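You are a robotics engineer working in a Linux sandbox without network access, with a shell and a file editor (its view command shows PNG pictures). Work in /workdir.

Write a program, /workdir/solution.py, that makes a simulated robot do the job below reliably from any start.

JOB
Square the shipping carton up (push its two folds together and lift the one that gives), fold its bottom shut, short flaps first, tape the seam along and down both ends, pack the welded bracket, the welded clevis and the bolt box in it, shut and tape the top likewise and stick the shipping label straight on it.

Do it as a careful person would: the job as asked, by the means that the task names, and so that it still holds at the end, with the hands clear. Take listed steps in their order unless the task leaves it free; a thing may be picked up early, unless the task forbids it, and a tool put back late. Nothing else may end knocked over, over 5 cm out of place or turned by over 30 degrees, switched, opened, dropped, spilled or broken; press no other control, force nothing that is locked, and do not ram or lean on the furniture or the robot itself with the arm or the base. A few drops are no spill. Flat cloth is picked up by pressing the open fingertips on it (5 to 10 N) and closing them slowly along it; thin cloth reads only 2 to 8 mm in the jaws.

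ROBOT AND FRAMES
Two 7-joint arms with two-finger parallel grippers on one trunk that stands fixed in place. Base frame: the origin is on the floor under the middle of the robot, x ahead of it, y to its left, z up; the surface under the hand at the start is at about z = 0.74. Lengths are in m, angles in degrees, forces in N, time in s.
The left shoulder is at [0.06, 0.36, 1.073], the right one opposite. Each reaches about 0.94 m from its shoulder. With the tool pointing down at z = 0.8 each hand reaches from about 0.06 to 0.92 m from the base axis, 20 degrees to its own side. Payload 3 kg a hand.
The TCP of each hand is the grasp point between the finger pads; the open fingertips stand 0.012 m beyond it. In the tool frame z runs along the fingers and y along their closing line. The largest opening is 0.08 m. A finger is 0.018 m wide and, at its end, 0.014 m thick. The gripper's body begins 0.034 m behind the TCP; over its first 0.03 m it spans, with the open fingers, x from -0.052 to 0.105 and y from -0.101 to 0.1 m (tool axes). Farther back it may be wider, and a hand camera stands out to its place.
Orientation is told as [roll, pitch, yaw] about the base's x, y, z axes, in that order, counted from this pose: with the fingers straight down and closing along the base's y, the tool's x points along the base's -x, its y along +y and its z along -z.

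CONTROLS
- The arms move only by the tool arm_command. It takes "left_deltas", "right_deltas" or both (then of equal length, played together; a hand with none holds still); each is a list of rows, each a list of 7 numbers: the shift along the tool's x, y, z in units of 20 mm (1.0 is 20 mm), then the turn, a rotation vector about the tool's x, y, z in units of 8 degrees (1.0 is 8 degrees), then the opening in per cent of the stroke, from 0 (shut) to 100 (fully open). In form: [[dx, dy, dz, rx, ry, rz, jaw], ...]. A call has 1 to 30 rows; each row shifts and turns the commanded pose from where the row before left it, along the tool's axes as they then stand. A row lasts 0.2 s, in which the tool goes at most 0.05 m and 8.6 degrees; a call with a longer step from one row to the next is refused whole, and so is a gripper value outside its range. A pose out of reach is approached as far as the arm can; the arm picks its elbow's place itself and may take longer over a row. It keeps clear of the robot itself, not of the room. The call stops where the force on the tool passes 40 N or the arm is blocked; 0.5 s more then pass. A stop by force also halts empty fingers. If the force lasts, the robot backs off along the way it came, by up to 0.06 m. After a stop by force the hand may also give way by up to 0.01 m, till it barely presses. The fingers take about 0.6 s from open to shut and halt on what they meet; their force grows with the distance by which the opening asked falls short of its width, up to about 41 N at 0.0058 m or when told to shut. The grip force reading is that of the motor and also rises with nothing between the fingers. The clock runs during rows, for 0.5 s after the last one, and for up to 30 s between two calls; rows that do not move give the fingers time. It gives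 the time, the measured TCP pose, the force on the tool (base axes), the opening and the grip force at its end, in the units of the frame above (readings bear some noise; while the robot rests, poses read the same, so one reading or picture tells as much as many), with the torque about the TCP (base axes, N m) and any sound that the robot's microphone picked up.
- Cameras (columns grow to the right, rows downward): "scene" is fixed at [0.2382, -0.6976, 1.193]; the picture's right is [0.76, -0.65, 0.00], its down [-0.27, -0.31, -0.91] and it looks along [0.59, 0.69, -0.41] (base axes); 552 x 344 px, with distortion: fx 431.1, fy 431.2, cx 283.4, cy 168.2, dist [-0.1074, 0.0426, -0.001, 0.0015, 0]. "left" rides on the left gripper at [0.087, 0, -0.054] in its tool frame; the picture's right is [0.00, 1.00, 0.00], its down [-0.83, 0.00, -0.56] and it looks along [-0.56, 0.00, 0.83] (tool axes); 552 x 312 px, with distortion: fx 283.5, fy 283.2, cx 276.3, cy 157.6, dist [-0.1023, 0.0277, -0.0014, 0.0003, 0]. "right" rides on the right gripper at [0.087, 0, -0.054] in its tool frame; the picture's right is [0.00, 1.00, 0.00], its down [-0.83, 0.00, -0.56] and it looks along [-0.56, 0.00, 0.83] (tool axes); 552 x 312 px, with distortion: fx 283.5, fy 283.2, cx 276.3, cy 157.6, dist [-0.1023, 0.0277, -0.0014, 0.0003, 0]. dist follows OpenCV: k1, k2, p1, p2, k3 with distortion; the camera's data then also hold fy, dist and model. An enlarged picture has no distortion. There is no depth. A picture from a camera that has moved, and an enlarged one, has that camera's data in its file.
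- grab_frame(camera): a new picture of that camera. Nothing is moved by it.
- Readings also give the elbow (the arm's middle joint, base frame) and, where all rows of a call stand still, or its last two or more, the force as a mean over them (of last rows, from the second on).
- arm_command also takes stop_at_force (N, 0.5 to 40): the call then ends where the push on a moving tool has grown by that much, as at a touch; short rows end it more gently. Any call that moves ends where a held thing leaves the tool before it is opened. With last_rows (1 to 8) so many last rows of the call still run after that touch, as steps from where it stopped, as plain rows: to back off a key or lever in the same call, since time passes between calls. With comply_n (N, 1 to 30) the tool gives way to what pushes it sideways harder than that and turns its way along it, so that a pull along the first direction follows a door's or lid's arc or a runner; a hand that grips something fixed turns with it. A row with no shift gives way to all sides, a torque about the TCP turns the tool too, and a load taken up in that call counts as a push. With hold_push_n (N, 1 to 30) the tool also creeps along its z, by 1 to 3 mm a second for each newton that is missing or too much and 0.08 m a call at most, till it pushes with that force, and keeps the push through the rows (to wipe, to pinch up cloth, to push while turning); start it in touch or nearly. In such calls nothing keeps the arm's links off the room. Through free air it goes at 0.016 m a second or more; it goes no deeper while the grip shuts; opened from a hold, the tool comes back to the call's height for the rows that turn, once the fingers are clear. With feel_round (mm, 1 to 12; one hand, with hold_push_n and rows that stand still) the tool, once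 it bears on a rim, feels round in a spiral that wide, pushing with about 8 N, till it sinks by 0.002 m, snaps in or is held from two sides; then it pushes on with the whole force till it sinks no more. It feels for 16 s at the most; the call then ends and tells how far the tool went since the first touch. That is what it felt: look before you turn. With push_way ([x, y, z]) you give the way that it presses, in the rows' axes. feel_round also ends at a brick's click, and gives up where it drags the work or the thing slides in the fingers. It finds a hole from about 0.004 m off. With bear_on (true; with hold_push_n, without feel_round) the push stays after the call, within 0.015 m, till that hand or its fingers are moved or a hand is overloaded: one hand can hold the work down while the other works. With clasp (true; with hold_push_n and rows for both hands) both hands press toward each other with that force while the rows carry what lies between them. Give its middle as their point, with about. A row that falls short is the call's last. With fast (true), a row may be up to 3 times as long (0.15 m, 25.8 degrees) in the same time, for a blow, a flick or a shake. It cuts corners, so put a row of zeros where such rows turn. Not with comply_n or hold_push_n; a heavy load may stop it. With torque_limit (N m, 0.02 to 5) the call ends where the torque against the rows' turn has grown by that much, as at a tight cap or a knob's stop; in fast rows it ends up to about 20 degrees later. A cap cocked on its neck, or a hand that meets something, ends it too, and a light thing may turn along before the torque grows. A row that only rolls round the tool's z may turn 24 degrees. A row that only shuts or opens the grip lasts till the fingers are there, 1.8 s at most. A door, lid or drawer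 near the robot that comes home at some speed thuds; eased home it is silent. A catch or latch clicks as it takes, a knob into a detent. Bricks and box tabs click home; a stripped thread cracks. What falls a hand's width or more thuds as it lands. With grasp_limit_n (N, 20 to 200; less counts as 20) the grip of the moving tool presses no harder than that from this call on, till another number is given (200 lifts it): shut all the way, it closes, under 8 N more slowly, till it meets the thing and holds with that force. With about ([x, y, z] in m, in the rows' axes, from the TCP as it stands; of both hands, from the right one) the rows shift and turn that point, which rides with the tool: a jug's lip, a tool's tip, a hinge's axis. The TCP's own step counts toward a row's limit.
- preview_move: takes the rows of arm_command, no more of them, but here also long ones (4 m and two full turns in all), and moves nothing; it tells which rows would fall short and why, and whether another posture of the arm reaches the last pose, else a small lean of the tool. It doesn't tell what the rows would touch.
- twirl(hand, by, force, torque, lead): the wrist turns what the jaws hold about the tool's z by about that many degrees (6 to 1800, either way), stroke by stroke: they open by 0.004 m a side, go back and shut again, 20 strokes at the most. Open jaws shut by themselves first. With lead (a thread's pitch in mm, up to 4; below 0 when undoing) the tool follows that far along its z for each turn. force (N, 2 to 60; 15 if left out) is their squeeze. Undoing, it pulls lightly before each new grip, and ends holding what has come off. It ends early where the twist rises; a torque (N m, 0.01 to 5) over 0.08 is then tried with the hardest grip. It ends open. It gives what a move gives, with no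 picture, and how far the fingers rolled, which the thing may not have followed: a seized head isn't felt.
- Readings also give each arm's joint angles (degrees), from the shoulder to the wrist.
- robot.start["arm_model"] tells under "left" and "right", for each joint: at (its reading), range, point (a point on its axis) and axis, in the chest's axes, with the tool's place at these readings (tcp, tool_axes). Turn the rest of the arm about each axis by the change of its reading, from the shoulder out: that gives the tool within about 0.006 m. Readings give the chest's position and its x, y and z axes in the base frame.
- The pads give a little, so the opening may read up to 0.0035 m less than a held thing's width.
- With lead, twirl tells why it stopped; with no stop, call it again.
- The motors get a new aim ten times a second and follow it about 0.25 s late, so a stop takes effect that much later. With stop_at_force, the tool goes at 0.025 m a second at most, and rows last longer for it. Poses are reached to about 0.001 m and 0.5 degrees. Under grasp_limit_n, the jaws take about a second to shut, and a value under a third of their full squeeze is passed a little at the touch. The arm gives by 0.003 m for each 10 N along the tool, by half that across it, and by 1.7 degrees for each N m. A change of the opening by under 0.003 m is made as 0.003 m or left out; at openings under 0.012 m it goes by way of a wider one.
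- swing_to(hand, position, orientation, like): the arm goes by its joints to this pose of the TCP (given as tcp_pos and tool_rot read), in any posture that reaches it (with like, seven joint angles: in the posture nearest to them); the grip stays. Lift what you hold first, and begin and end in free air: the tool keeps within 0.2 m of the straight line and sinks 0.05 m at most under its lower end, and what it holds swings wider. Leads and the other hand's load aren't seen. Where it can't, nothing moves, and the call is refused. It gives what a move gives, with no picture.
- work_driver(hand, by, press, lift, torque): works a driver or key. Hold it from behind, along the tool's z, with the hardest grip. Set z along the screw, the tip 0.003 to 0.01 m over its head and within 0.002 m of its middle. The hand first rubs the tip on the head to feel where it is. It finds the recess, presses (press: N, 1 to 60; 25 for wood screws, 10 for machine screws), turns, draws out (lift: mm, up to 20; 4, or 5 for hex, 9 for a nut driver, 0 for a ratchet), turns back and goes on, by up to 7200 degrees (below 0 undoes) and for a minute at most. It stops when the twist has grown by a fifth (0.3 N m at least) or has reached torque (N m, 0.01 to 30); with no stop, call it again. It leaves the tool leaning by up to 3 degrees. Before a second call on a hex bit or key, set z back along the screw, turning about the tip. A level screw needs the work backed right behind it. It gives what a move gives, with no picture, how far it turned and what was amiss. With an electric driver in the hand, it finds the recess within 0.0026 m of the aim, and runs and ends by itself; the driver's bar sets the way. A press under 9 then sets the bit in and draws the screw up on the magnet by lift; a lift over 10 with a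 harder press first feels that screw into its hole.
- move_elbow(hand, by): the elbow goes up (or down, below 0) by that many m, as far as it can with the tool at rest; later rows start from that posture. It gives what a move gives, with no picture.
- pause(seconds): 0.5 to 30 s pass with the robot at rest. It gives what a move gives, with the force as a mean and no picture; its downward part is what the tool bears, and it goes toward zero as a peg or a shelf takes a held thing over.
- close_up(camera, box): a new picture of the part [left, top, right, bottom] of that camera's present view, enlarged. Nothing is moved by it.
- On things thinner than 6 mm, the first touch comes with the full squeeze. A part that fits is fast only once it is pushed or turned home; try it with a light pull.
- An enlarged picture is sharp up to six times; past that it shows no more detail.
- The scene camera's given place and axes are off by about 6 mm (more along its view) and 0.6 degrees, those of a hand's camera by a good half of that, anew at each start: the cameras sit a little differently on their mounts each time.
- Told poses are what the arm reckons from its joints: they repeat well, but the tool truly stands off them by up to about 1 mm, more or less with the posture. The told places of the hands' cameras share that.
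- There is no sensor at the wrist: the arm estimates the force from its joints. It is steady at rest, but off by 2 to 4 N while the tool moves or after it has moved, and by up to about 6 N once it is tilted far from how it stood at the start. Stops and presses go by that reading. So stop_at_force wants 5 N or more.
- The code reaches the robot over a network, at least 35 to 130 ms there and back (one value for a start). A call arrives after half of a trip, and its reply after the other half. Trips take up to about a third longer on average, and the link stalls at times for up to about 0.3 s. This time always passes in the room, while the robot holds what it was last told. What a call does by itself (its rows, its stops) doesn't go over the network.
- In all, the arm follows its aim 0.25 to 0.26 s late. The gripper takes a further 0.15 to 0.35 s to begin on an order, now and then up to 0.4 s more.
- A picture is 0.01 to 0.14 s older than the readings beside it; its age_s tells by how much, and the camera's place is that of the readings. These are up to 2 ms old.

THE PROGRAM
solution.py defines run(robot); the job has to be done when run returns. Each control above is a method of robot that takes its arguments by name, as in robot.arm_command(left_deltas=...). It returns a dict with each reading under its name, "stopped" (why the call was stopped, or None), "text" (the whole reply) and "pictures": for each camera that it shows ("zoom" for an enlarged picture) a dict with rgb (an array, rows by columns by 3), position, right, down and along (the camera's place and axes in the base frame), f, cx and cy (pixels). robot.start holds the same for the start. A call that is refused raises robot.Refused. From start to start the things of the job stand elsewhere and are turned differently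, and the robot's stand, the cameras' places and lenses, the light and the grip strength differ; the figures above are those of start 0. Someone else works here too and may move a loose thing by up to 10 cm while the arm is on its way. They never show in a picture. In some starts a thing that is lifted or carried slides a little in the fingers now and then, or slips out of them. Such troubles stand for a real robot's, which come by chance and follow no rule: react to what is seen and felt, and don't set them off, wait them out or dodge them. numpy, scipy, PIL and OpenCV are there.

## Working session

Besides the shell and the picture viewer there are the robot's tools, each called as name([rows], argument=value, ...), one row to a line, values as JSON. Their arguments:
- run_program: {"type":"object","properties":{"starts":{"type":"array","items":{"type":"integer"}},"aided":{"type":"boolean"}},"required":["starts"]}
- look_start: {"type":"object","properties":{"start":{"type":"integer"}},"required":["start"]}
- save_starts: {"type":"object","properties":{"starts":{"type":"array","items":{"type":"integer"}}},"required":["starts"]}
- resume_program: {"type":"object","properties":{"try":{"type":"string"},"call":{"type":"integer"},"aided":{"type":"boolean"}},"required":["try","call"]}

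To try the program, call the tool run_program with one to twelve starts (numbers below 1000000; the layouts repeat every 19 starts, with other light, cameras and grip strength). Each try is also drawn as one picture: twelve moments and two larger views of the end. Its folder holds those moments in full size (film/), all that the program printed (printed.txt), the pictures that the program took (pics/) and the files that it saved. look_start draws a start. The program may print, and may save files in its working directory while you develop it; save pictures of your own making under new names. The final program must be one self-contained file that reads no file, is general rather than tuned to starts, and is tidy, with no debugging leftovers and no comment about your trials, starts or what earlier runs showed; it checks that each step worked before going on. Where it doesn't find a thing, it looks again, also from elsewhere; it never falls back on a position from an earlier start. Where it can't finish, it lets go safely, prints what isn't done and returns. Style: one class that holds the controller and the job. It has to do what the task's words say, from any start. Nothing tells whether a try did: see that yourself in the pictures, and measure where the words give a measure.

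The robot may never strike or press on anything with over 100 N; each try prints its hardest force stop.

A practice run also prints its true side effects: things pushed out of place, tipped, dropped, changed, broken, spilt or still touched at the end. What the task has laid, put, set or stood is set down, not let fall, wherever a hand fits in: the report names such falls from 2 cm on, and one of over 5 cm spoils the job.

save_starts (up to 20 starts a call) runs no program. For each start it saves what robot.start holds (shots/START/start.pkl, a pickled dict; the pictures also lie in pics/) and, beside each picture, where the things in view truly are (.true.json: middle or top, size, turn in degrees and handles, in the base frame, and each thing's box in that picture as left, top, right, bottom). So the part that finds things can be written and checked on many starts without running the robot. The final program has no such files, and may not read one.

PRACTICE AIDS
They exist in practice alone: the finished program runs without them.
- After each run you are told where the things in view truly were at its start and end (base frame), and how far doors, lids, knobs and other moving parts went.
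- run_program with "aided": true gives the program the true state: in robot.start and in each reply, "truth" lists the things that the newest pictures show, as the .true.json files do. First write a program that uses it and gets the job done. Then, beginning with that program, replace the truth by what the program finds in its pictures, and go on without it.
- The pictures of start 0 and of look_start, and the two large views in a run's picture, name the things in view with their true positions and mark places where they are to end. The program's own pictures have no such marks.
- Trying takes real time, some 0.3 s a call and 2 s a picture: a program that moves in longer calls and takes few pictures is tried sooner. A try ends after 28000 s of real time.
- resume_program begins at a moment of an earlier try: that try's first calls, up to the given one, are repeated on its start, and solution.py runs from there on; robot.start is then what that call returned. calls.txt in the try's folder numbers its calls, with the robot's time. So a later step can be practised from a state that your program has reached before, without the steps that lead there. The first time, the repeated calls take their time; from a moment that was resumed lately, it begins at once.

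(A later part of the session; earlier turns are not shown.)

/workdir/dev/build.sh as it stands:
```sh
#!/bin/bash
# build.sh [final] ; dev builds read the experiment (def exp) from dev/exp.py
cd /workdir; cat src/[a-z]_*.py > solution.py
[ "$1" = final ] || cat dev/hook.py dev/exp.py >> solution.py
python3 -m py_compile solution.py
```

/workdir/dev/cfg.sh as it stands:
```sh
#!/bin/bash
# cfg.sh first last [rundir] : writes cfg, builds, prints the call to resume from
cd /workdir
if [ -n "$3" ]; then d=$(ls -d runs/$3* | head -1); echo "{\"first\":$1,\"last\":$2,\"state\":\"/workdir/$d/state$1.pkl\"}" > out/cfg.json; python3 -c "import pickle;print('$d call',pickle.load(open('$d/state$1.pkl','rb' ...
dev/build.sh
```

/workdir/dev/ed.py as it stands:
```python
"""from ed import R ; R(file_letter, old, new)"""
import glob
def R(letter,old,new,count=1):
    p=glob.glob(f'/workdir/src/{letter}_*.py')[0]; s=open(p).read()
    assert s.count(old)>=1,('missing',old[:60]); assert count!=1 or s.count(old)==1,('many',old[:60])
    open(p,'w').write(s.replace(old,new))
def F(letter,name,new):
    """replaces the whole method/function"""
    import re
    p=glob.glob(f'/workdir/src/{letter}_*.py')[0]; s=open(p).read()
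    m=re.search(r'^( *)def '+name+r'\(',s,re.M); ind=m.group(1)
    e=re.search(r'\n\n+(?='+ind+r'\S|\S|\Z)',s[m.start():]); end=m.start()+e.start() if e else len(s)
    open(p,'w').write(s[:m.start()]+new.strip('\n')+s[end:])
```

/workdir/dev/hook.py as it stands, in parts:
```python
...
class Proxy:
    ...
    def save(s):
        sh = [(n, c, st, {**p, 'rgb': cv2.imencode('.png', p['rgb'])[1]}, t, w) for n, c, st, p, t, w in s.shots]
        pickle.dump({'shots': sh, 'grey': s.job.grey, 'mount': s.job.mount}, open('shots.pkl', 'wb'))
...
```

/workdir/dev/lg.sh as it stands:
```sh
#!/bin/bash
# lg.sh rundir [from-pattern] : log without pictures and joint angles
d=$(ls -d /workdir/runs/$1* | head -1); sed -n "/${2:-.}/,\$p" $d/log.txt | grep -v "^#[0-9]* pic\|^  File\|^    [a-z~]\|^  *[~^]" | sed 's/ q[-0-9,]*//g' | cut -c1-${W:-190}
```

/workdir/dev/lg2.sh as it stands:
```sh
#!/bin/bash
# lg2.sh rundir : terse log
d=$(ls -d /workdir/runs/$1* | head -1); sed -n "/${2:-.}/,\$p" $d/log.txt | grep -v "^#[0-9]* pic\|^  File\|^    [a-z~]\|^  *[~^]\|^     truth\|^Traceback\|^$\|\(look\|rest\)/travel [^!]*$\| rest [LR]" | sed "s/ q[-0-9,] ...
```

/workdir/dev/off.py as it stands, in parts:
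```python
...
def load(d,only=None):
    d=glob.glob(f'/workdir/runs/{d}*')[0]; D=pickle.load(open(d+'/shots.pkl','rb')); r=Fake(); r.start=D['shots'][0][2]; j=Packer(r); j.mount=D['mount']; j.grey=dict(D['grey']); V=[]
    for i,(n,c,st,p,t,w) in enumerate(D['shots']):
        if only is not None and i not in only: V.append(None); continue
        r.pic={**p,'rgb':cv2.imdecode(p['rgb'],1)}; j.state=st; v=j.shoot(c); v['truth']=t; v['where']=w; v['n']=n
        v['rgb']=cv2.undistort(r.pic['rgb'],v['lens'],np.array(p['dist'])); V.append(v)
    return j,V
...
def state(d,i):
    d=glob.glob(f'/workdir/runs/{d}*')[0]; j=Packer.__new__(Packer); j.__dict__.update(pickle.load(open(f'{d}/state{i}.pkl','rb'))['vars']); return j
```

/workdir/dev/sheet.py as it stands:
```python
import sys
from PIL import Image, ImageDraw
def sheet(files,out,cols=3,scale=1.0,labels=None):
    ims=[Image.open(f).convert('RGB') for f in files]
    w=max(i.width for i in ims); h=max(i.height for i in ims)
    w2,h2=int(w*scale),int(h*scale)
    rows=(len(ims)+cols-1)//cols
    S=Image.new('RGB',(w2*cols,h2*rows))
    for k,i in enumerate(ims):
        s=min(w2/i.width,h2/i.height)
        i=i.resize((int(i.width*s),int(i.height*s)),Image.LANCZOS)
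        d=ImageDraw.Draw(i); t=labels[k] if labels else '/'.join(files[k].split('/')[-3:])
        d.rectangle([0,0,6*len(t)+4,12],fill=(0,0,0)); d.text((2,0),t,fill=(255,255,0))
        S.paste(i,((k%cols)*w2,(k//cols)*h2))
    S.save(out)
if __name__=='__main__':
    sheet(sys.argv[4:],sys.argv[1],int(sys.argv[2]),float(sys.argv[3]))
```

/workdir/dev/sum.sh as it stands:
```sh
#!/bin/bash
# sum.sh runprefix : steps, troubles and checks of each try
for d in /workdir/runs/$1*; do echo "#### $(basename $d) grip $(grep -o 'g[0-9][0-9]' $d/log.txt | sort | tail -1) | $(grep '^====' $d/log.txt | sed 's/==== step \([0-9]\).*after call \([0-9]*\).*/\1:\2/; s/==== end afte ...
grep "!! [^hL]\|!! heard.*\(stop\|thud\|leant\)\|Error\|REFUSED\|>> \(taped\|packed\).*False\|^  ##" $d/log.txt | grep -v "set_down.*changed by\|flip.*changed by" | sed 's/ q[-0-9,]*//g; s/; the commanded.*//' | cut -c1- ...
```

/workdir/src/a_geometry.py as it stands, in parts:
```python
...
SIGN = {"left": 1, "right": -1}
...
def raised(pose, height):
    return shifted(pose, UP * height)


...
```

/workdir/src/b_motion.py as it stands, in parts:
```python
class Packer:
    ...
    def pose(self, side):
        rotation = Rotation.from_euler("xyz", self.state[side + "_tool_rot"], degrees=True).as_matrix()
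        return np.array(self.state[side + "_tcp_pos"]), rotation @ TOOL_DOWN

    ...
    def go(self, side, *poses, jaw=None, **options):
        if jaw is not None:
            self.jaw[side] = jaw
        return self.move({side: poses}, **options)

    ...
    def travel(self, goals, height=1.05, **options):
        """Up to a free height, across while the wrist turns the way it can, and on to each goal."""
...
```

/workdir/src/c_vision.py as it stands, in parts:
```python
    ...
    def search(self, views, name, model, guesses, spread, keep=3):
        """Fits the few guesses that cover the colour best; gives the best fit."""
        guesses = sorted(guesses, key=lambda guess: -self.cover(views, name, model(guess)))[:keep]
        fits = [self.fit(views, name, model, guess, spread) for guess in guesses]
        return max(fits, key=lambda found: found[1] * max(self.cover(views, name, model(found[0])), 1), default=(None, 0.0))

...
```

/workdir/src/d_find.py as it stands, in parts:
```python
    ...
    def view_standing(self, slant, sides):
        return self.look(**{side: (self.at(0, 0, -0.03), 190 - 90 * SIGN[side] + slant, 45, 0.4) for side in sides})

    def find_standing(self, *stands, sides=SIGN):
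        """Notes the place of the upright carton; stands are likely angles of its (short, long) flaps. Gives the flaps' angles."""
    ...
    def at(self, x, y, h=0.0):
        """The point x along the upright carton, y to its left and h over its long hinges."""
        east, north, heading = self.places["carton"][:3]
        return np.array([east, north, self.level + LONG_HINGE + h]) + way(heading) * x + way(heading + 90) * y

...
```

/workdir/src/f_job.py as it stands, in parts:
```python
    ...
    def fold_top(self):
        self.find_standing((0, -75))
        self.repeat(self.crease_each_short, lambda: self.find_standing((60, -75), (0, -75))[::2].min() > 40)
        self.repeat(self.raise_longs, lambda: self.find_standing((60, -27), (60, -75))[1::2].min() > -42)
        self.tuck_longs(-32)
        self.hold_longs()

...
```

```bash
cd /workdir/dev; python3 - <<'EOF'
from ed import *
R('c','''"""The offset along inward of the straight line, beside the given stretch, where the bright top begins."""''','''"""The offset of the innermost straight line, beside the given stretch, where a bright top begins."""''')
R('c','''        return offsets[rise.argmax()]''','''        return offsets[(rise > 0.7 * rise.max()) & (rise >= np.roll(rise, 1))][-1]''')
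R('f','''        x, y, azimuth = {"bracket": (0.046, 0.029, 180), "clevis": (0.044, -0.033, 180), "bolt box": (-0.046, 0, 0)}[name]
''','''        x, y, azimuth, hang = CORNERS[name]
''')
R('f','''        self.travel({"right": (self.at(x / 2, 0.18, 0.085), pose[1])}, 0.928, step=0.035)
        self.go("right", (self.at(x, 0.04, 0.06), pose[1]), *[raised(pose, height) for height in (0.03, 0.02, 0.013, 0.008, 0.004, 0)])
''','''        beside, over = self.at(x / 2, 0.19, hang + 0.042), self.at(x, 0.04, hang + 0.02)
        self.travel({"right": (beside, pose[1])}, beside[2], step=0.035)
        self.go("right", (over, pose[1]), *[raised(pose, height) for height in (0.04, 0.02, 0.013, 0.008, 0.004, 0)])
''')
R('a','''# Colours as''','''# Where the hand leaves each part in the carton (x, y, the hand's azimuth), and how far the part hangs under the TCP.
CORNERS = {"bracket": (0.046, 0.029, 180, 0.043), "clevis": (0.044, -0.033, 180, 0.044), "bolt box": (-0.046, 0, 0, 0.064)}

# Colours as''')
EOF
cd ..; for s in 220 215 214 218; do echo "## $s"; N=20 W=150 dev/sum.sh 092_start$s | grep -v "raise Runt" | sed -n '2,14p' | cut -c1-140; done 2>&1 | head -50; cat dev/hook.py | head -70
```

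```text
## 220
#126 239 tape_once/draw_tape R 714,-545,884 F0,-3,-4 w0.0g18 !! stopped in row 6 (right hand): the held thing left the tool
RuntimeError: stopped in row 6 (right hand): the held thing left the tool
  >> taped () False
#152 291 mend/drag_gun R 758,-528,806 F0,0,-4 w39.9 !! stopped in row 2 (right hand): the force on the tool changed by as much as was asked
#186 351 tape_once/draw_tape R 705,-469,968 F-2,-3,-4 w0.0g23 !! stopped in row 14 (right hand): the held thing left the tool
RuntimeError: stopped in row 14 (right hand): the held thing left the tool
  >> taped () False
#213 402 mend/drag_gun R 719,-460,806 F-2,-0,-2 w39.9 !! stopped in row 2 (right hand): the force on the tool changed by as much as was aske
RuntimeError: the upright carton can't be made out
## 215
  >> taped () False
#283 568 put_in/travel R 573,91,881 F-1,-0,1 w0.0g17 !! stopped in row 3 (right hand): the held thing left the tool
RuntimeError: stopped in row 3 (right hand): the held thing left the tool
  >> packed ('bracket',) False
RuntimeError: the upright carton can't be made out
## 214
#132 247 tape_once/take_gun R 723,-740,801 F3,2,-3 w0.0g19 !! stopped in row 2 (right hand): the held thing left the tool
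RuntimeError: stopped in row 2 (right hand): the held thing left the tool
  >> taped () False
#200 384 tape_once/draw_tape R 393,-220,1035 F1,0,-5 w22.0g25 !! right hand out of reach, approached as far as the arm can: row 28 (row 28: 
RuntimeError: the upright carton can't be made out
## 218
#234 459 put_in/travel R 647,134,908 F1,-1,1 w0.0g22 !! stopped in row 4 (right hand): the held thing left the tool
RuntimeError: stopped in row 4 (right hand): the held thing left the tool
  >> packed ('clevis',) False
#258 500 put_in/travel R 646,133,890 F-0,-0,-0 w0.0g22 !! stopped in row 3 (right hand): the held thing left the tool
RuntimeError: stopped in row 3 (right hand): the held thing left the tool
  >> packed ('clevis',) False
#314 607 put_in/pick R 548,271,808 F-2,-1,2 w34.3 !! stopped in row 3 (right hand): the held thing left the tool
RuntimeError: stopped in row 3 (right hand): the held thing left the tool
  >> packed ('bolt box',) False
RuntimeError: the upright carton can't be made out


# ======== development hook (not part of the final program)
import pickle, sys, json, os, traceback, time
np.set_printoptions(precision=4, suppress=True, linewidth=200)
LOG = open('log.txt', 'w')
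def log(*a): print(*a, file=LOG, flush=True)
def f1(v, n=1, k=1): return ','.join(f'{x*k:.{n}f}' for x in v)
class Proxy:
    def __init__(s, robot, n=0):
        s.r = robot; s.start = robot.start; s.Refused = robot.Refused; s.n = n; s.truth = {}; s.shots = []; s.job = None
    def __getattr__(s, name):
        def call(**k):
            st = [f.name for f in traceback.extract_stack()[:-1] if f.name not in ('_run_module_as_main', '_run_code', 'run', 'move', 'go', 'go_both', 'shift', '<module>', '<listcomp>', '<dictcomp>', '<lambda>', 'wrapped', 'attempt', 'exp')]
            try: r = getattr(s.r, name)(**k)
            except s.Refused as e: log('REFUSED', name, e); raise
            s.n += 1
            if name == 'grab_frame':
                s.truth = {t['name']: t for t in r.get('truth', [])}
                s.shots.append((s.n, k['camera'], {a: b for a, b in s.job.state.items() if a not in ('pictures', 'text', 'arm_model', 'truth')}, r['pictures'][k['camera']], s.truth, st[-3:]))
                log(f"#{s.n} pic{len(s.shots)-1} {k['camera']}")
            else:
                notes = [l[:170] for l in r['text'].split('\n') if not l.startswith(('left_', 'right_', 'time_s', 'chest', 'left joints', 'right joints', 'stops so far')) and l.strip()]
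                out = f"#{s.n} {r['time_s']:.0f} {'/'.join(st[-2:])}"
                for h in SIGN:
                    if h + '_deltas' in k or k.get('hand') == h:
                        out += f" {h[0].upper()} {f1(r[h+'_tcp_pos'],0,1e3)} F{f1(r[h+'_force'],0)} w{r[h+'_width']*1e3:.1f}{'g%.0f' % r[h+'_gripper_force'] if r[h+'_gripper_force'] > 5 else ''} q{f1(r[h+'_joint angles'],0)}"
                log(out, *(['!!', *notes] if notes else []))
            return r
        return call
    def save(s):
        sh = [(n, c, st, {**p, 'rgb': cv2.imencode('.png', p['rgb'])[1]}, t, w) for n, c, st, p, t, w in s.shots]
        pickle.dump({'shots': sh, 'grey': s.job.grey, 'mount': s.job.mount}, open('shots.pkl', 'wb'))
NAMES = {'bracket': 'welded bracket', 'clevis': 'welded clevis', 'bolt box': 'bolt box', 'feeder': 'label feeder', 'gun': 'red tape gun', 'label': 'shipping label'}
def run(robot):
    cfg = json.load(open('/workdir/out/cfg.json'))
    saved = pickle.load(open(cfg['state'], 'rb')) if cfg.get('state') else None
    px = Proxy(robot, saved['n'] if saved else 0); job = Packer(px); px.job = job
    if saved: job.__dict__.update(saved['vars'])
    try: exp(job, px, cfg)
    except Exception: log(traceback.format_exc()); print(traceback.format_exc().strip().split("\n")[-1][:100])
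    finally: px.save()
```

```bash
cd /workdir; W=170 dev/lg2.sh 092_start215 "==== step 3" | sed -n '1,62p' | cut -c1-130; echo; W=260 dev/lg.sh 092_start214 "^#19[6-9] " | head -12
```

```text
==== step 3 tape the bottom after call 107 {'carton': [0.671, -0.27, -7.923, 86.769], 'gun': [0.741, -0.57, 30.226], 'feeder': [0.
 >> find_standing ((90, 90),) [ 0.6651 -0.2698 -7.8372 87.1947] [ 90. 102.279 92.8122 92.8693] match 0.85
 >> spot gun [ 0.7395 -0.5704 29.3048] match 0.76 truth ([0.74, -0.57, 0.769], 29.0, 0)
#114 216 grip_handle/travel R 711,-607,829 F-1,1,2 w79.8
#115 219 take_gun/grip_handle R 710,-607,770 F-1,1,4 w79.8
#116 221 grip_handle/grip R 710,-606,770 F-2,2,4 w22.0g21
#117 222 tape_once/take_gun R 712,-606,799 F-1,1,-3 w22.0g21
#118 229 tape_once/draw_tape R 827,-293,963 F0,-2,-2 w22.0g21
#119 230 tape_once/draw_tape R 821,-291,1049 F0,-2,-3 w22.0g21
#120 231 tape_once/draw_tape R 815,-290,1049 F-0,-4,-2 w22.0g22
#121 234 draw_tape/tape_end R 809,-289,1062 F-1,-2,-2 w22.0g21
#122 238 draw_tape/tape_end R 809,-290,1074 F-2,-2,-2 w22.0g21
#123 241 draw_tape/tape_end R 809,-290,1086 F-2,-3,-2 w22.0g21
#124 244 draw_tape/tape_end R 808,-290,1100 F-0,-2,-3 w22.0g21
#125 246 tape_once/draw_tape R 787,-287,1123 F-1,-2,-3 w22.0g21
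#126 248 tape_once/draw_tape R 787,-287,1121 F-0,-2,6 w22.0g21 !! heard: rip
#127 251 tape_once/draw_tape R 684,-273,1120 F0,-3,6 w22.0g21 !! heard: rip, rip
#128 252 tape_once/draw_tape L 598,-261,957 F1,0,-2 w36.0
#129 255 tape_once/draw_tape L 671,-218,966 F-1,1,-1 w80.1
#130 256 tape_once/draw_tape L 671,-218,935 F1,1,0 w80.1
#131 257 draw_tape/press L 671,-218,933 F-1,1,7 w79.8
#132 258 draw_tape/press L 671,-218,932 F-3,2,14 w80.1
#133 259 draw_tape/press L 671,-218,932 F-3,2,15 w80.1
#134 263 tape_once/draw_tape R 562,-256,1121 F0,-3,8 w22.0g21 !! heard: rip, rip, rip
#135 269 tape_once/draw_tape R 394,-232,1029 F0,-2,-2 w22.0g21
#136 271 draw_tape/tape_end R 399,-233,1028 F0,-1,-1 w23.1g21 !! heard: rip
#137 274 draw_tape/tape_end R 398,-233,1007 F-1,-2,-2 w23.1g21
#138 276 draw_tape/tape_end R 399,-233,994 F-1,-2,-1 w23.1g21 !! heard: rip
#139 279 draw_tape/tape_end R 398,-233,980 F-1,-2,-1 w23.1g21
#140 280 tape_once/draw_tape R 394,-232,982 F-0,-2,-1 w23.1g21
#141 282 draw_tape/cut_tape R 435,-238,1013 F-2,-2,-1 w23.1g21
#142 283 draw_tape/cut_tape R 444,-238,1015 F-3,-2,-1 w23.1g21
#143 284 draw_tape/cut_tape R 441,-238,1019 F-1,-2,-3 w23.1g22
#144 286 draw_tape/cut_tape R 452,-240,1022 F-9,-1,3 w23.1g21
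#145 287 draw_tape/cut_tape R 435,-237,1014 F-1,-2,-2 w23.1g20
#146 289 draw_tape/cut_tape R 447,-239,1018 F-10,-1,0 w23.1g21
#147 290 draw_tape/cut_tape R 449,-239,1025 F-2,-2,-4 w23.1g21
#148 292 draw_tape/cut_tape R 461,-241,1030 F-11,0,5 w23.8g21
#149 294 tape_once/draw_tape R 476,-244,1127 F-2,-3,-4 w22.7g20
#150 301 tape_once/return_gun R 712,-606,817 F-3,1,-2 w22.0g21 !! heard: snap
#151 302 return_gun/set_down R 712,-606,779 F-2,1,-3 w22.0g21
#152 303 return_gun/set_down R 712,-606,769 F-4,1,4 w22.0g21
#153 305 set_down/grip R 713,-605,770 F-1,0,2 w47.9
#154 306 return_gun/set_down R 711,-605,866 F-1,-0,-0 w47.9
#155 307 repeat/tape_once L 671,-217,1002 F-0,0,-0 w80.1
 >> find_standing ((90, 90), (90, 35)) [ 0.6657 -0.2695 -8.0428 87.2544] [85.9318 83.5324 86.6613 82.982 ] match 0.89
 >> taped () False
 >> find_standing ((87, 35), (90, 90)) [ 0.6661 -0.2692 -7.8885 87.0634] [86.7801 83.3062 90.1518 82.7031] match 0.88
#170 335 catch_longs/travel L 678,-178,985 F1,-1,-1 w80.1 R 654,-359,983 F-0,-2,0 w47.9
#171 340 tape_once/catch_longs L 670,-235,944 F-1,0,-0 w80.1 R 663,-303,941 F-2,-2,1 w47.9
#172 341 tape_once/hold_longs L 670,-236,933 F2,1,2 w80.1 R 663,-302,934 F-3,-1,12 w48.3
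#173 342 hold_longs/press R 663,-302,934 F-2,-1,10 w47.9
#174 344 tape_once/hold_longs L 676,-192,980 F-0,1,-1 w80.1
#175 345 tape_once/hold_longs L 676,-185,1002 F-0,0,-0 w0.0g14
#176 350 tape_once/hold_longs L 598,-244,938 F2,1,-1 w0.0g14
#177 352 tape_once/hold_longs L 593,-260,937 F5,2,0 w36.0
#178 353 hold_longs/press L 593,-260,932 F0,1,2 w36.0
#179 354 hold_longs/press L 593,-260,932 F-0,1,7 w36.0
#180 354 hold_longs/press L 593,-260,932 F-0,1,8 w36.0
#181 356 tape_once/hold_longs R 663,-323,1031 F-1,-1,1 w47.9
 >> find_standing ((90, 90),) [ 0.666 -0.2699 -7.788 87.2529] [ 90. 103.6235 93.0312 93.4839] match 0.93
 >> spot gun [ 0.7444 -0.5662 29.3135] match 0.78 truth ([0.745, -0.566, 0.769], 29.0, 0)

#196 372 draw_tape/press L 666,-220,933 F-1,1,10 w79.9
#197 373 draw_tape/press L 666,-220,933 F-1,2,13 w79.9
#198 374 draw_tape/press L 666,-220,933 F-2,2,16 w79.9
#199 378 tape_once/draw_tape R 554,-252,1121 F3,-1,4 w22.0g25 !! heard: rip, rip, rip
#200 384 tape_once/draw_tape R 393,-220,1035 F1,0,-5 w22.0g25 !! right hand out of reach, approached as far as the arm can: row 28 (row 28: joint 4 at its end (1 is at the shoulder); short by 0.007 m and 2.0 degrees) heard: rip
#201 386 draw_tape/tape_end R 392,-220,1029 F2,-0,-2 w22.7g25 !! heard: rip
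#202 389 draw_tape/tape_end R 392,-221,1010 F5,-0,-4 w22.7g25 !! heard: rip
#203 391 draw_tape/tape_end R 392,-221,997 F3,0,-4 w22.9g25 !! heard: rip
#204 394 draw_tape/tape_end R 392,-221,982 F2,1,-4 w22.9g26
#205 395 tape_once/draw_tape R 388,-220,984 F3,-2,-6 w22.9g25
#206 397 draw_tape/cut_tape R 427,-228,1016 F2,1,-4 w22.9g25
#207 398 draw_tape/cut_tape R 437,-230,1018 F-1,1,-4 w22.9g25
```

```bash
cd /workdir; ls runs/092_start215/pics | grep png | awk -F_ '$1>155 && $1<235' | tr '\n' ' '; W=170 dev/lg2.sh 092_start215 "^#185 " | sed -n '1,42p' | cut -c1-110 | grep -v "press\|take_gun\|grip_handle"; python3 dev/sheet.py out/s.png 4 0.7 $(ls runs/092_start215/pics/*.png | awk -F'[/_]' '{n=$(NF-1)} (n>157 && n<167) || (n>222 && n<235)' | tail -12)
```

```text
190_left.png 191_right.png 193_left.png 194_right.png 198_right.png 200_right.png 202_left.png 203_right.png 219_right.png 221_right.png 223_right.png  >> find_standing ((90, 90),) [ 0.666 -0.2699 -7.788 87.2529] [ 90. 103.6235 93.0312 93.4839] match 0.93
 >> spot gun [ 0.7444 -0.5662 29.3135] match 0.78 truth ([0.745, -0.566, 0.769], 29.0, 0)
#192 381 tape_once/draw_tape R 828,-292,963 F-0,-3,-3 w22.0g22
#193 382 tape_once/draw_tape R 822,-291,1049 F-0,-3,-3 w22.0g21
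#194 383 tape_once/draw_tape R 816,-290,1049 F-0,-4,-2 w22.0g21
#195 386 draw_tape/tape_end R 810,-290,1061 F-0,-2,-3 w22.0g21 !! heard: rip
#196 389 draw_tape/tape_end R 810,-289,1074 F-2,-3,-2 w22.0g22
#197 392 draw_tape/tape_end R 811,-290,1087 F-2,-3,-2 w22.0g21
#198 395 draw_tape/tape_end R 811,-290,1099 F-1,-2,-3 w22.0g21
#199 398 tape_once/draw_tape R 789,-287,1124 F-1,-1,-2 w22.0g21
#200 399 tape_once/draw_tape R 789,-287,1119 F-0,-3,5 w22.0g21 !! heard: rip
#201 402 tape_once/draw_tape R 685,-273,1119 F-0,-3,7 w22.0g21 !! heard: rip, rip
#202 404 tape_once/draw_tape L 593,-260,956 F1,-1,-2 w36.0
#203 406 tape_once/draw_tape L 672,-218,967 F-0,0,1 w79.4
#204 408 tape_once/draw_tape L 672,-218,935 F-0,2,1 w79.4
#208 414 tape_once/draw_tape R 563,-256,1119 F1,-3,6 w22.0g22 !! heard: rip, rip, rip
#209 420 tape_once/draw_tape R 396,-232,1029 F-2,-2,0 w22.0g21
#210 423 draw_tape/tape_end R 400,-233,1028 F-1,-0,-1 w22.7g21 !! heard: rip
#211 425 draw_tape/tape_end R 400,-234,1008 F-0,-4,-1 w23.1g21 !! heard: rip
#212 428 draw_tape/tape_end R 400,-233,993 F-1,-2,-0 w23.1g20 !! heard: rip
#213 430 draw_tape/tape_end R 400,-234,979 F-1,-1,-0 w23.1g21
#214 431 tape_once/draw_tape R 396,-233,982 F-1,-1,-2 w23.1g21
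#215 433 draw_tape/cut_tape R 436,-238,1013 F-3,-3,-2 w23.1g21
#216 435 draw_tape/cut_tape R 446,-239,1015 F-3,-2,-2 w23.1g21 !! heard: snap
#217 437 tape_once/draw_tape R 476,-243,1126 F-2,-2,-4 w22.4g21
#218 444 tape_once/return_gun R 717,-602,817 F-2,1,-3 w22.0g21
#219 445 return_gun/set_down R 717,-601,778 F-2,0,-2 w22.0g21
#220 446 return_gun/set_down R 718,-600,769 F-4,1,4 w22.0g21
#221 447 set_down/grip R 718,-600,770 F-2,0,3 w47.9
#222 449 return_gun/set_down R 717,-601,866 F-1,1,1 w47.9
#223 450 repeat/tape_once L 672,-218,1004 F1,-0,-2 w79.4
 >> find_standing ((90, 90), (90, 35)) [ 0.6666 -0.2694 -7.8208 87.1578] [85.948 83.0174 86.9037 82.8151] matc
 >> taped () True
==== step 4 turn the carton over after call 234 {'carton': [0.667, -0.269, -7.821, 87.158], 'gun': [0.744, -0.
#236 474 clasp_walls/rest R 500,-500,1070 F-1,-0,0 w47.9
```

View /workdir/out/s.png

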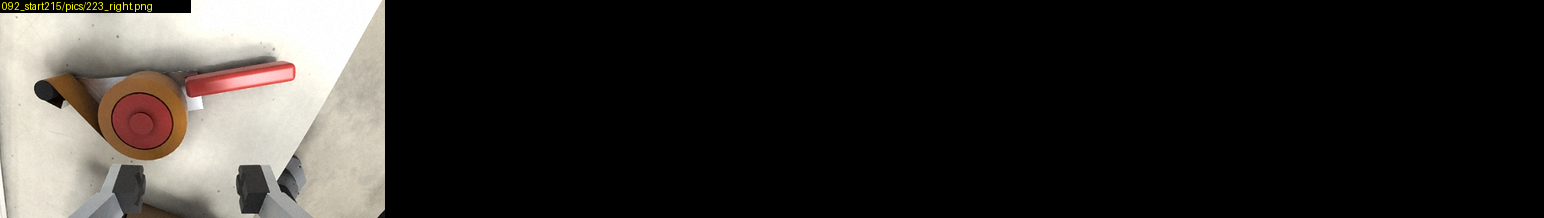

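```bash
cd /workdir; cat > dev/shots.py <<'EOF'
"""shots.py run first last [scale cols] : the pictures taken between two calls"""
import sys,pickle,glob,cv2,numpy as np
from PIL import Image
d=glob.glob(f'/workdir/runs/{sys.argv[1]}*')[0]; a,b=int(sys.argv[2]),int(sys.argv[3]); S=float(sys.argv[4]) if len(sys.argv)>4 else .8; C=int(sys.argv[5]) if len(sys.argv)>5 else 3
ims=[]
for n,c,st,p,t,w in pickle.load(open(d+'/shots.pkl','rb'))['shots']:
    if a<=n<=b:
        im=cv2.resize(cv2.imdecode(p['rgb'],1),None,fx=S,fy=S,interpolation=cv2.INTER_AREA if S<1 else cv2.INTER_CUBIC); cv2.putText(im,f'{n} {c} {w[-2]}',(3,12),0,.45,(255,0,255)); ims.append(im)
ims+=[ims[0]*0]*(-len(ims)%C)
Image.fromarray(np.vstack([np.hstack(ims[i:i+C]) for i in range(0,len(ims),C)])).save('/workdir/out/s.png')
EOF
python3 dev/shots.py 092_start215 159 166 1 2; grep -c . /dev/null; for d in runs/092*; do echo -n "$(basename $d | cut -c10-): "; grep "cut_tape" $d/log.txt | awk '{n++; if (/snap/) {printf "%d ", n/2; n=0}} END {print (n?"+"n/2:"")}'; done | tr '\n' ';'
```

```text
0
209: 2 ;210: 3 ;214: 2 ;215: 5 ;216: 2 ;217: 2 ;218: 2 ;219: 2 ;220: 2 ;221: 2 ;222: 1 ;223: 2 ;
```

View /workdir/out/s.png

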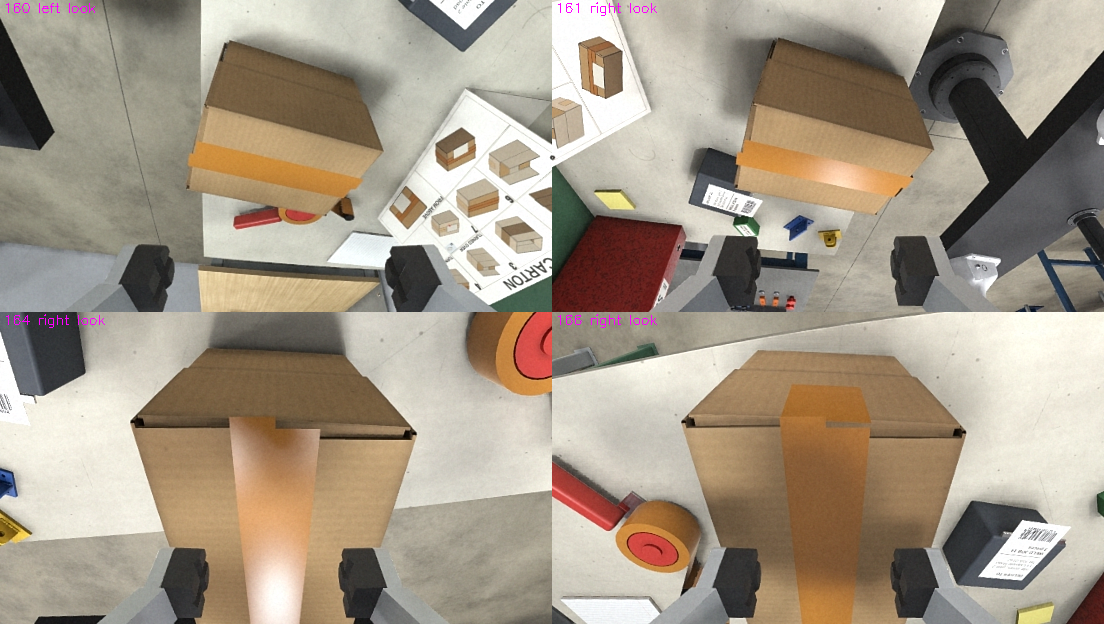

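```bash
cd /workdir; dev/cfg.sh 5 8 092_start209
```

```text
runs/092_start209 call 205
```

resume_program(try="092_start209", call=205, aided=true)

```text
start 209: the program ran to its end; ended at 848 s after 217 calls; force stops 0; side effects: none; picture: runs/093_start209/film.png
truly, at the start (base frame, m): shipping carton middle [0.73, -0.075, 0.742], turned -90.0 degrees; welded bracket middle [0.712, 0.127, 0.759], turned -101.0 degrees; shipping carton inside top [0.685, -0.075, 0.818], turned -90.0 degrees; welded clevis middle [0.706, 0.284, 0.759], turned 32.0 degrees; bolt box middle [0.587, 0.106, 0.756], turned 147.0 degrees; shipping label middle [0.82, 0.14, 0.815], turned -90.0 degrees; shipping carton back bottom flap middle [0.641, -0.225, 0.751], turned to 0.0 degrees (shut 90.0, open 0.0); shipping carton right bottom flap middle [0.645, -0.26, 0.744], turned to -0.0 degrees (shut 90.0, open 0.0); shipping carton back wall middle [0.73, -0.225, 0.751], turned to 178.0 degrees (shut 90.0, open 0.0); shipping carton right wall middle [0.73, -0.26, 0.744], turned to 2.0 degrees (shut 90.0, open 0.0); shipping carton front bottom flap middle [0.641, -0.075, 0.742], turned to 0.0 degrees (shut 90.0, open 0.0); shipping carton left bottom flap middle [0.645, -0.04, 0.748], turned to 0.0 degrees (shut 90.0, open 0.0); shipping carton back top flap middle [0.819, -0.225, 0.751], turned to 0.0 degrees (shut 90.0, open 0.0); shipping carton right top flap middle [0.815, -0.26, 0.744], turned to -0.0 degrees (shut 90.0, open 0.0); shipping carton left wall middle [0.73, -0.04, 0.748], turned to 2.0 degrees (shut 90.0, open 0.0); red tape gun middle [0.744, -0.456, 0.769], turned 10.0 degrees
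truly, at the end (base frame, m): shipping carton middle [0.669, -0.258, 0.792], turned 172.0 degrees; shipping label middle [0.675, -0.183, 0.845], turned -98.0 degrees; shipping carton front top flap middle [0.674, -0.22, 0.843], turned to 90.2 degrees (shut 90.0, open 0.0); red tape gun middle [0.75, -0.458, 0.769], turned 9.0 degrees; shipping carton right top flap middle [0.603, -0.17, 0.839], turned to 89.9 degrees (shut 90.0, open 0.0); shipping carton right wall middle [0.565, -0.166, 0.792], turned to 87.4 degrees (shut 90.0, open 0.0)
truly, parts that move: shipping carton back bottom flap turns from 90 (shut) to 0 (open) degrees: 0 at the start, -2.3 to 90.3 on the way, 90 at the end; shipping carton right bottom flap turns from 90 (shut) to 0 (open) degrees: -0 at the start, -0 to 117.1 on the way, 89.7 at the end; shipping carton back wall turns from 90 (shut) to 0 (open) degrees: 178 at the start, 45 to 178 on the way, 92.6 at the end; shipping carton right wall turns from 90 (shut) to 0 (open) degrees: 2 at the start, 2 to 135 on the way, 87.4 at the end; shipping carton front bottom flap turns from 90 (shut) to 0 (open) degrees: 0 at the start, -1.3 to 90.3 on the way, 90 at the end; shipping carton left bottom flap turns from 90 (shut) to 0 (open) degrees: 0 at the start, 0 to 112.2 on the way, 89.7 at the end; shipping carton back top flap turns from 90 (shut) to 0 (open) degrees: 0 at the start, -142.7 to 90.3 on the way, 90.2 at the end; shipping carton right top flap turns from 90 (shut) to 0 (open) degrees: -0 at the start, -0 to 119.2 on the way, 89.9 at the end
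```

```bash
cd /workdir/dev; sed -n '/def search/,/^$/p' ../src/c_vision.py; python3 - <<'EOF'
from ed import *
F('d','find_standing','''    def find_standing(self, *stands, sides=SIGN):
        """Notes the place of the upright carton; stands are likely angles of its (short, long) flaps. Gives the flaps' angles."""
        x, y, heading = self.places["carton"][:3]
        views = []
        for slant, reach in ((0, 1), (35, 1), (-35, 3)):
            views += self.view_standing(slant, sides)
            steps = range(-reach, reach + 1)
            guesses = [(x + 0.05 * east, y + 0.05 * north, heading + 20 * turned, 90, *stand, *stand)
                       for stand in stands for east in steps for north in steps for turned in steps]
            values, match = self.search(views, "card", self.standing_carton, guesses, (0.03, 0.03, 10, 4, 15, 15, 15, 15))
            if match > 0.65 and len(views) > 1:
                self.places["carton"] = values[:4]
                return values[4:]
        raise RuntimeError("the upright carton can't be made out")
''')
R('f','''lowers it into its corner of the carton."""
        self.find_standing((0, -75))
''','''lowers it into its corner of the carton."""
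''')
R('f','''        """Whether the part shows on the carton's floor."""
''','''        """Whether the part shows on the carton's floor."""
        self.find_standing((0, -75))
''')
R('f','''    def fold_top(self):
        self.find_standing((0, -75))
''','''    def fold_top(self):
''')
EOF
cd ..; cat > /tmp/t.py <<'EOF'
exec(open('/workdir/dev/off.py').read())
j,V=load('092_start209'); s=state('092_start209',6); j.level=s.level; j.places=s.places
vs=[v for v in V if v['n']>290]; print(len(vs))
it=iter([vs[0:2],vs[2:4],vs[4:6]]); j.view_standing=lambda a,b: next(it)
t=time.time(); print(j.find_standing((0,-75)), j.places['carton'], time.time()-t)
EOF
python3 /tmp/t.py
```

```text
    def search(self, views, name, model, guesses, spread, keep=3):
        """Fits the few guesses that cover the colour best; gives the best fit."""
        guesses = sorted(guesses, key=lambda guess: -self.cover(views, name, model(guess)))[:keep]
        fits = [self.fit(views, name, model, guess, spread) for guess in guesses]
        return max(fits, key=lambda found: found[1] * max(self.cover(views, name, model(found[0])), 1), default=(None, 0.0))

6
[ -0.0065 -81.9246   0.7321 -74.5125] [ 0.7248 -0.3093 36.6474 92.3175] 8.214219570159912
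```

```bash
cd /workdir; dev/cfg.sh 0 8; python3 dev/dry.py 2>&1 | tail -5
```

```text
                               ~~^^
  File "<string>", line 1028, in fold_bottom
  File "<string>", line 362, in repeat
RuntimeError: it has no effect
```

run_program(starts=[229,233,234,235,236,237,238,239,240,241,242,243], aided=true)

```text
start 229: the program ran to its end; ended at 797 s after 396 calls; force stops 0; side effects: none; picture: runs/094_start229/film.png
truly, at the start (base frame, m): shipping carton middle [0.743, -0.088, 0.742], turned -95.0 degrees; welded bracket middle [0.848, 0.288, 0.759], turned -32.0 degrees; shipping carton inside top [0.699, -0.083, 0.818], turned -95.0 degrees; welded clevis middle [0.751, 0.363, 0.759], turned -174.0 degrees; bolt box middle [0.693, 0.172, 0.756], turned 154.0 degrees; shipping label middle [0.893, 0.136, 0.815], turned -80.0 degrees; shipping carton back bottom flap middle [0.64, -0.228, 0.751], turned to 0.0 degrees (shut 90.0, open 0.0); shipping carton right bottom flap middle [0.641, -0.264, 0.744], turned to -0.0 degrees (shut 90.0, open 0.0); shipping carton back wall middle [0.729, -0.237, 0.751], turned to 178.0 degrees (shut 90.0, open 0.0); shipping carton front bottom flap middle [0.655, -0.079, 0.742], turned to 0.0 degrees (shut 90.0, open 0.0); shipping carton left bottom flap middle [0.662, -0.045, 0.748], turned to 0.0 degrees (shut 90.0, open 0.0); shipping carton left wall middle [0.747, -0.053, 0.748], turned to 2.0 degrees (shut 90.0, open 0.0); shipping carton back top flap middle [0.817, -0.245, 0.751], turned to 0.0 degrees (shut 90.0, open 0.0); shipping carton front top flap middle [0.832, -0.096, 0.742], turned to 0.0 degrees (shut 90.0, open 0.0); shipping carton left top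 flap middle [0.831, -0.061, 0.748], turned to 0.0 degrees (shut 90.0, open 0.0)
truly, at the end (base frame, m): shipping carton middle [0.664, -0.269, 0.792], turned 171.0 degrees; shipping label middle [0.673, -0.194, 0.845], turned -99.0 degrees; shipping carton front top flap middle [0.67, -0.231, 0.843], turned to 90.2 degrees (shut 90.0, open 0.0); shipping carton right top flap middle [0.6, -0.18, 0.839], turned to 89.9 degrees (shut 90.0, open 0.0); shipping carton right wall middle [0.562, -0.176, 0.792], turned to 87.4 degrees (shut 90.0, open 0.0); shipping carton back top flap middle [0.675, -0.154, 0.843], turned to 90.2 degrees (shut 90.0, open 0.0)
truly, parts that move: shipping carton back bottom flap turns from 90 (shut) to 0 (open) degrees: 0 at the start, -0.8 to 90.3 on the way, 90 at the end; shipping carton right bottom flap turns from 90 (shut) to 0 (open) degrees: -0 at the start, -0 to 118.7 on the way, 89.7 at the end; shipping carton back wall turns from 90 (shut) to 0 (open) degrees: 178 at the start, 45 to 178 on the way, 92.6 at the end; shipping carton front bottom flap turns from 90 (shut) to 0 (open) degrees: 0 at the start, -0.9 to 90.3 on the way, 90 at the end; shipping carton left bottom flap turns from 90 (shut) to 0 (open) degrees: 0 at the start, 0 to 115 on the way, 89.7 at the end; shipping carton left wall turns from 90 (shut) to 0 (open) degrees: 2 at the start, 2 to 135 on the way, 87.4 at the end; shipping carton back top flap turns from 90 (shut) to 0 (open) degrees: 0 at the start, -141.5 to 90.3 on the way, 90.2 at the end; shipping carton front top flap turns from 90 (shut) to 0 (open) degrees: 0 at the start, -142.8 to 90.3 on the way, 90.2 at the end

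start 233: the program ran to its end; ended at 822 s after 396 calls; force stops 0; side effects: welded clevis was let fall 2 cm into its place; picture: runs/094_start233/film.png
truly, at the start (base frame, m): shipping carton middle [0.713, -0.323, 0.742], turned -73.0 degrees; welded bracket middle [0.687, -0.113, 0.759], turned -3.0 degrees; shipping carton inside top [0.67, -0.336, 0.818], turned -73.0 degrees; welded clevis middle [0.78, 0.083, 0.759], turned 149.0 degrees; bolt box middle [0.718, -0.015, 0.756], turned 123.0 degrees; shipping label middle [0.852, -0.087, 0.815], turned -106.0 degrees; label feeder middle [0.877, -0.094, 0.777], turned -106.0 degrees; shipping carton left bottom flap middle [0.621, -0.314, 0.748], turned to 0.0 degrees (shut 90.0, open 0.0); shipping carton front bottom flap middle [0.628, -0.349, 0.742], turned to 0.0 degrees (shut 90.0, open 0.0); shipping carton left top flap middle [0.784, -0.264, 0.748], turned to 0.0 degrees (shut 90.0, open 0.0); shipping carton left wall middle [0.702, -0.289, 0.748], turned to 2.0 degrees (shut 90.0, open 0.0); shipping carton back bottom flap middle [0.672, -0.492, 0.751], turned to 0.0 degrees (shut 90.0, open 0.0); shipping carton right bottom flap middle [0.686, -0.525, 0.744], turned to -0.0 degrees (shut 90.0, open 0.0)
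truly, at the end (base frame, m): shipping carton middle [0.661, -0.352, 0.792], turned 172.0 degrees; shipping label middle [0.67, -0.276, 0.845], turned -99.0 degrees; shipping carton front top flap middle [0.667, -0.314, 0.843], turned to 90.2 degrees (shut 90.0, open 0.0); shipping carton right top flap middle [0.596, -0.263, 0.839], turned to 89.9 degrees (shut 90.0, open 0.0); shipping carton right wall middle [0.558, -0.259, 0.792], turned to 87.4 degrees (shut 90.0, open 0.0); shipping carton back top flap middle [0.671, -0.236, 0.843], turned to 90.2 degrees (shut 90.0, open 0.0); shipping carton left top flap middle [0.742, -0.287, 0.839], turned to 89.9 degrees (shut 90.0, open 0.0); red tape gun middle [0.752, -0.699, 0.769], turned 32.0 degrees; shipping carton left wall middle [0.78, -0.291, 0.792], turned to 87.4 degrees (shut 90.0, open 0.0); shipping carton back wall middle [0.677, -0.199, 0.792], turned to 92.6 degrees (shut 90.0, open 0.0)
truly, parts that move: shipping carton left bottom flap turns from 90 (shut) to 0 (open) degrees: 0 at the start, 0 to 116.6 on the way, 89.7 at the end; shipping carton front bottom flap turns from 90 (shut) to 0 (open) degrees: 0 at the start, -3.2 to 90.3 on the way, 90 at the end; shipping carton left top flap turns from 90 (shut) to 0 (open) degrees: 0 at the start, 0 to 117.9 on the way, 89.9 at the end; shipping carton left wall turns from 90 (shut) to 0 (open) degrees: 2 at the start, 2 to 135 on the way, 87.4 at the end; shipping carton back bottom flap turns from 90 (shut) to 0 (open) degrees: 0 at the start, -0.8 to 90.3 on the way, 90 at the end; shipping carton right bottom flap turns from 90 (shut) to 0 (open) degrees: -0 at the start, -0 to 115 on the way, 89.7 at the end; shipping carton back wall turns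 from 90 (shut) to 0 (open) degrees: 178 at the start, 45 to 178 on the way, 92.6 at the end; shipping carton right wall turns from 90 (shut) to 0 (open) degrees: 2 at the start, 2 to 135 on the way, 87.4 at the end

start 234: the program ran to its end; ended at 994 s after 467 calls; force stops 0; side effects: none; picture: runs/094_start234/film.png
truly, at the start (base frame, m): shipping carton middle [0.675, -0.211, 0.742], turned -101.0 degrees; welded bracket middle [0.672, 0.165, 0.759], turned -119.0 degrees; shipping carton inside top [0.631, -0.203, 0.818], turned -101.0 degrees; welded clevis middle [0.675, -0.002, 0.759], turned 35.0 degrees; bolt box middle [0.816, 0.178, 0.756], turned 114.0 degrees; shipping label middle [0.83, -0.02, 0.815], turned -109.0 degrees; shipping carton back bottom flap middle [0.558, -0.341, 0.751], turned to 0.0 degrees (shut 90.0, open 0.0); shipping carton right bottom flap middle [0.555, -0.376, 0.744], turned to -0.0 degrees (shut 90.0, open 0.0); shipping carton back wall middle [0.646, -0.358, 0.751], turned to 178.0 degrees (shut 90.0, open 0.0); shipping carton right wall middle [0.639, -0.393, 0.744], turned to 2.0 degrees (shut 90.0, open 0.0); shipping carton front bottom flap middle [0.587, -0.194, 0.742], turned to 0.0 degrees (shut 90.0, open 0.0); shipping carton left bottom flap middle [0.598, -0.16, 0.748], turned to 0.0 degrees (shut 90.0, open 0.0); shipping carton back top flap middle [0.733, -0.376, 0.751], turned to 0.0 degrees (shut 90.0, open 0.0); shipping carton left wall middle [0.681, -0.177, 0.748], turned to 2.0 degrees (shut 90.0, open 0.0); shipping carton right top flap middle [0.722, -0.409, 0.744], turned to -0.0 degrees (shut 90.0, open 0.0); shipping carton front top flap middle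 [0.762, -0.229, 0.742], turned to 0.0 degrees (shut 90.0, open 0.0)
truly, at the end (base frame, m): shipping carton middle [0.664, -0.347, 0.792], turned 172.0 degrees; shipping label middle [0.671, -0.272, 0.845], turned -98.0 degrees; shipping carton front top flap middle [0.67, -0.309, 0.843], turned to 90.2 degrees (shut 90.0, open 0.0); shipping carton right top flap middle [0.599, -0.258, 0.839], turned to 89.9 degrees (shut 90.0, open 0.0); shipping carton right wall middle [0.561, -0.254, 0.792], turned to 87.4 degrees (shut 90.0, open 0.0); shipping carton back top flap middle [0.674, -0.232, 0.843], turned to 90.2 degrees (shut 90.0, open 0.0); shipping carton left top flap middle [0.745, -0.282, 0.839], turned to 89.9 degrees (shut 90.0, open 0.0); red tape gun middle [0.749, -0.567, 0.769], turned 28.0 degrees; shipping carton left wall middle [0.783, -0.286, 0.792], turned to 87.4 degrees (shut 90.0, open 0.0); shipping carton back wall middle [0.68, -0.194, 0.792], turned to 92.6 degrees (shut 90.0, open 0.0)
truly, parts that move: shipping carton back bottom flap turns from 90 (shut) to 0 (open) degrees: 0 at the start, -1 to 90.3 on the way, 90 at the end; shipping carton right bottom flap turns from 90 (shut) to 0 (open) degrees: -0 at the start, -0 to 119.9 on the way, 89.7 at the end; shipping carton back wall turns from 90 (shut) to 0 (open) degrees: 178 at the start, 45 to 178 on the way, 92.6 at the end; shipping carton right wall turns from 90 (shut) to 0 (open) degrees: 2 at the start, 2 to 135 on the way, 87.4 at the end; shipping carton front bottom flap turns from 90 (shut) to 0 (open) degrees: 0 at the start, -1.2 to 90.3 on the way, 90 at the end; shipping carton left bottom flap turns from 90 (shut) to 0 (open) degrees: 0 at the start,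 0 to 116.9 on the way, 89.7 at the end; shipping carton back top flap turns from 90 (shut) to 0 (open) degrees: 0 at the start, -141.8 to 90.3 on the way, 90.2 at the end; shipping carton left wall turns from 90 (shut) to 0 (open) degrees: 2 at the start, 2 to 135 on the way, 87.4 at the end

start 235: the program ran to its end; ended at 867 s after 421 calls; force stops 0; side effects: none; picture: runs/094_start235/film.png
truly, at the start (base frame, m): shipping carton middle [0.695, -0.197, 0.742], turned -79.0 degrees; welded bracket middle [0.691, 0.17, 0.759], turned 160.0 degrees; shipping carton inside top [0.652, -0.205, 0.818], turned -79.0 degrees; welded clevis middle [0.806, 0.173, 0.759], turned -112.0 degrees; bolt box middle [0.676, 0.048, 0.756], turned 170.0 degrees; shipping label middle [0.764, 0.011, 0.815], turned -89.0 degrees; shipping carton back bottom flap middle [0.637, -0.361, 0.751], turned to 0.0 degrees (shut 90.0, open 0.0); shipping carton front bottom flap middle [0.608, -0.214, 0.742], turned to 0.0 degrees (shut 90.0, open 0.0); shipping carton back wall middle [0.724, -0.344, 0.751], turned to 178.0 degrees (shut 90.0, open 0.0); label feeder middle [0.79, 0.012, 0.777], turned -89.0 degrees; shipping carton left bottom flap middle [0.605, -0.178, 0.748], turned to 0.0 degrees (shut 90.0, open 0.0); shipping carton left wall middle [0.689, -0.162, 0.748], turned to 2.0 degrees (shut 90.0, open 0.0); shipping carton back top flap middle [0.811, -0.327, 0.751], turned to 0.0 degrees (shut 90.0, open 0.0); red tape gun middle [0.756, -0.524, 0.769], turned 15.0 degrees; shipping carton front top flap middle [0.783, -0.18, 0.742], turned to 0.0 degrees (shut 90.0, open 0.0); shipping carton left top flap middle [0.772, -0.146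, 0.748], turned to 0.0 degrees (shut 90.0, open 0.0)
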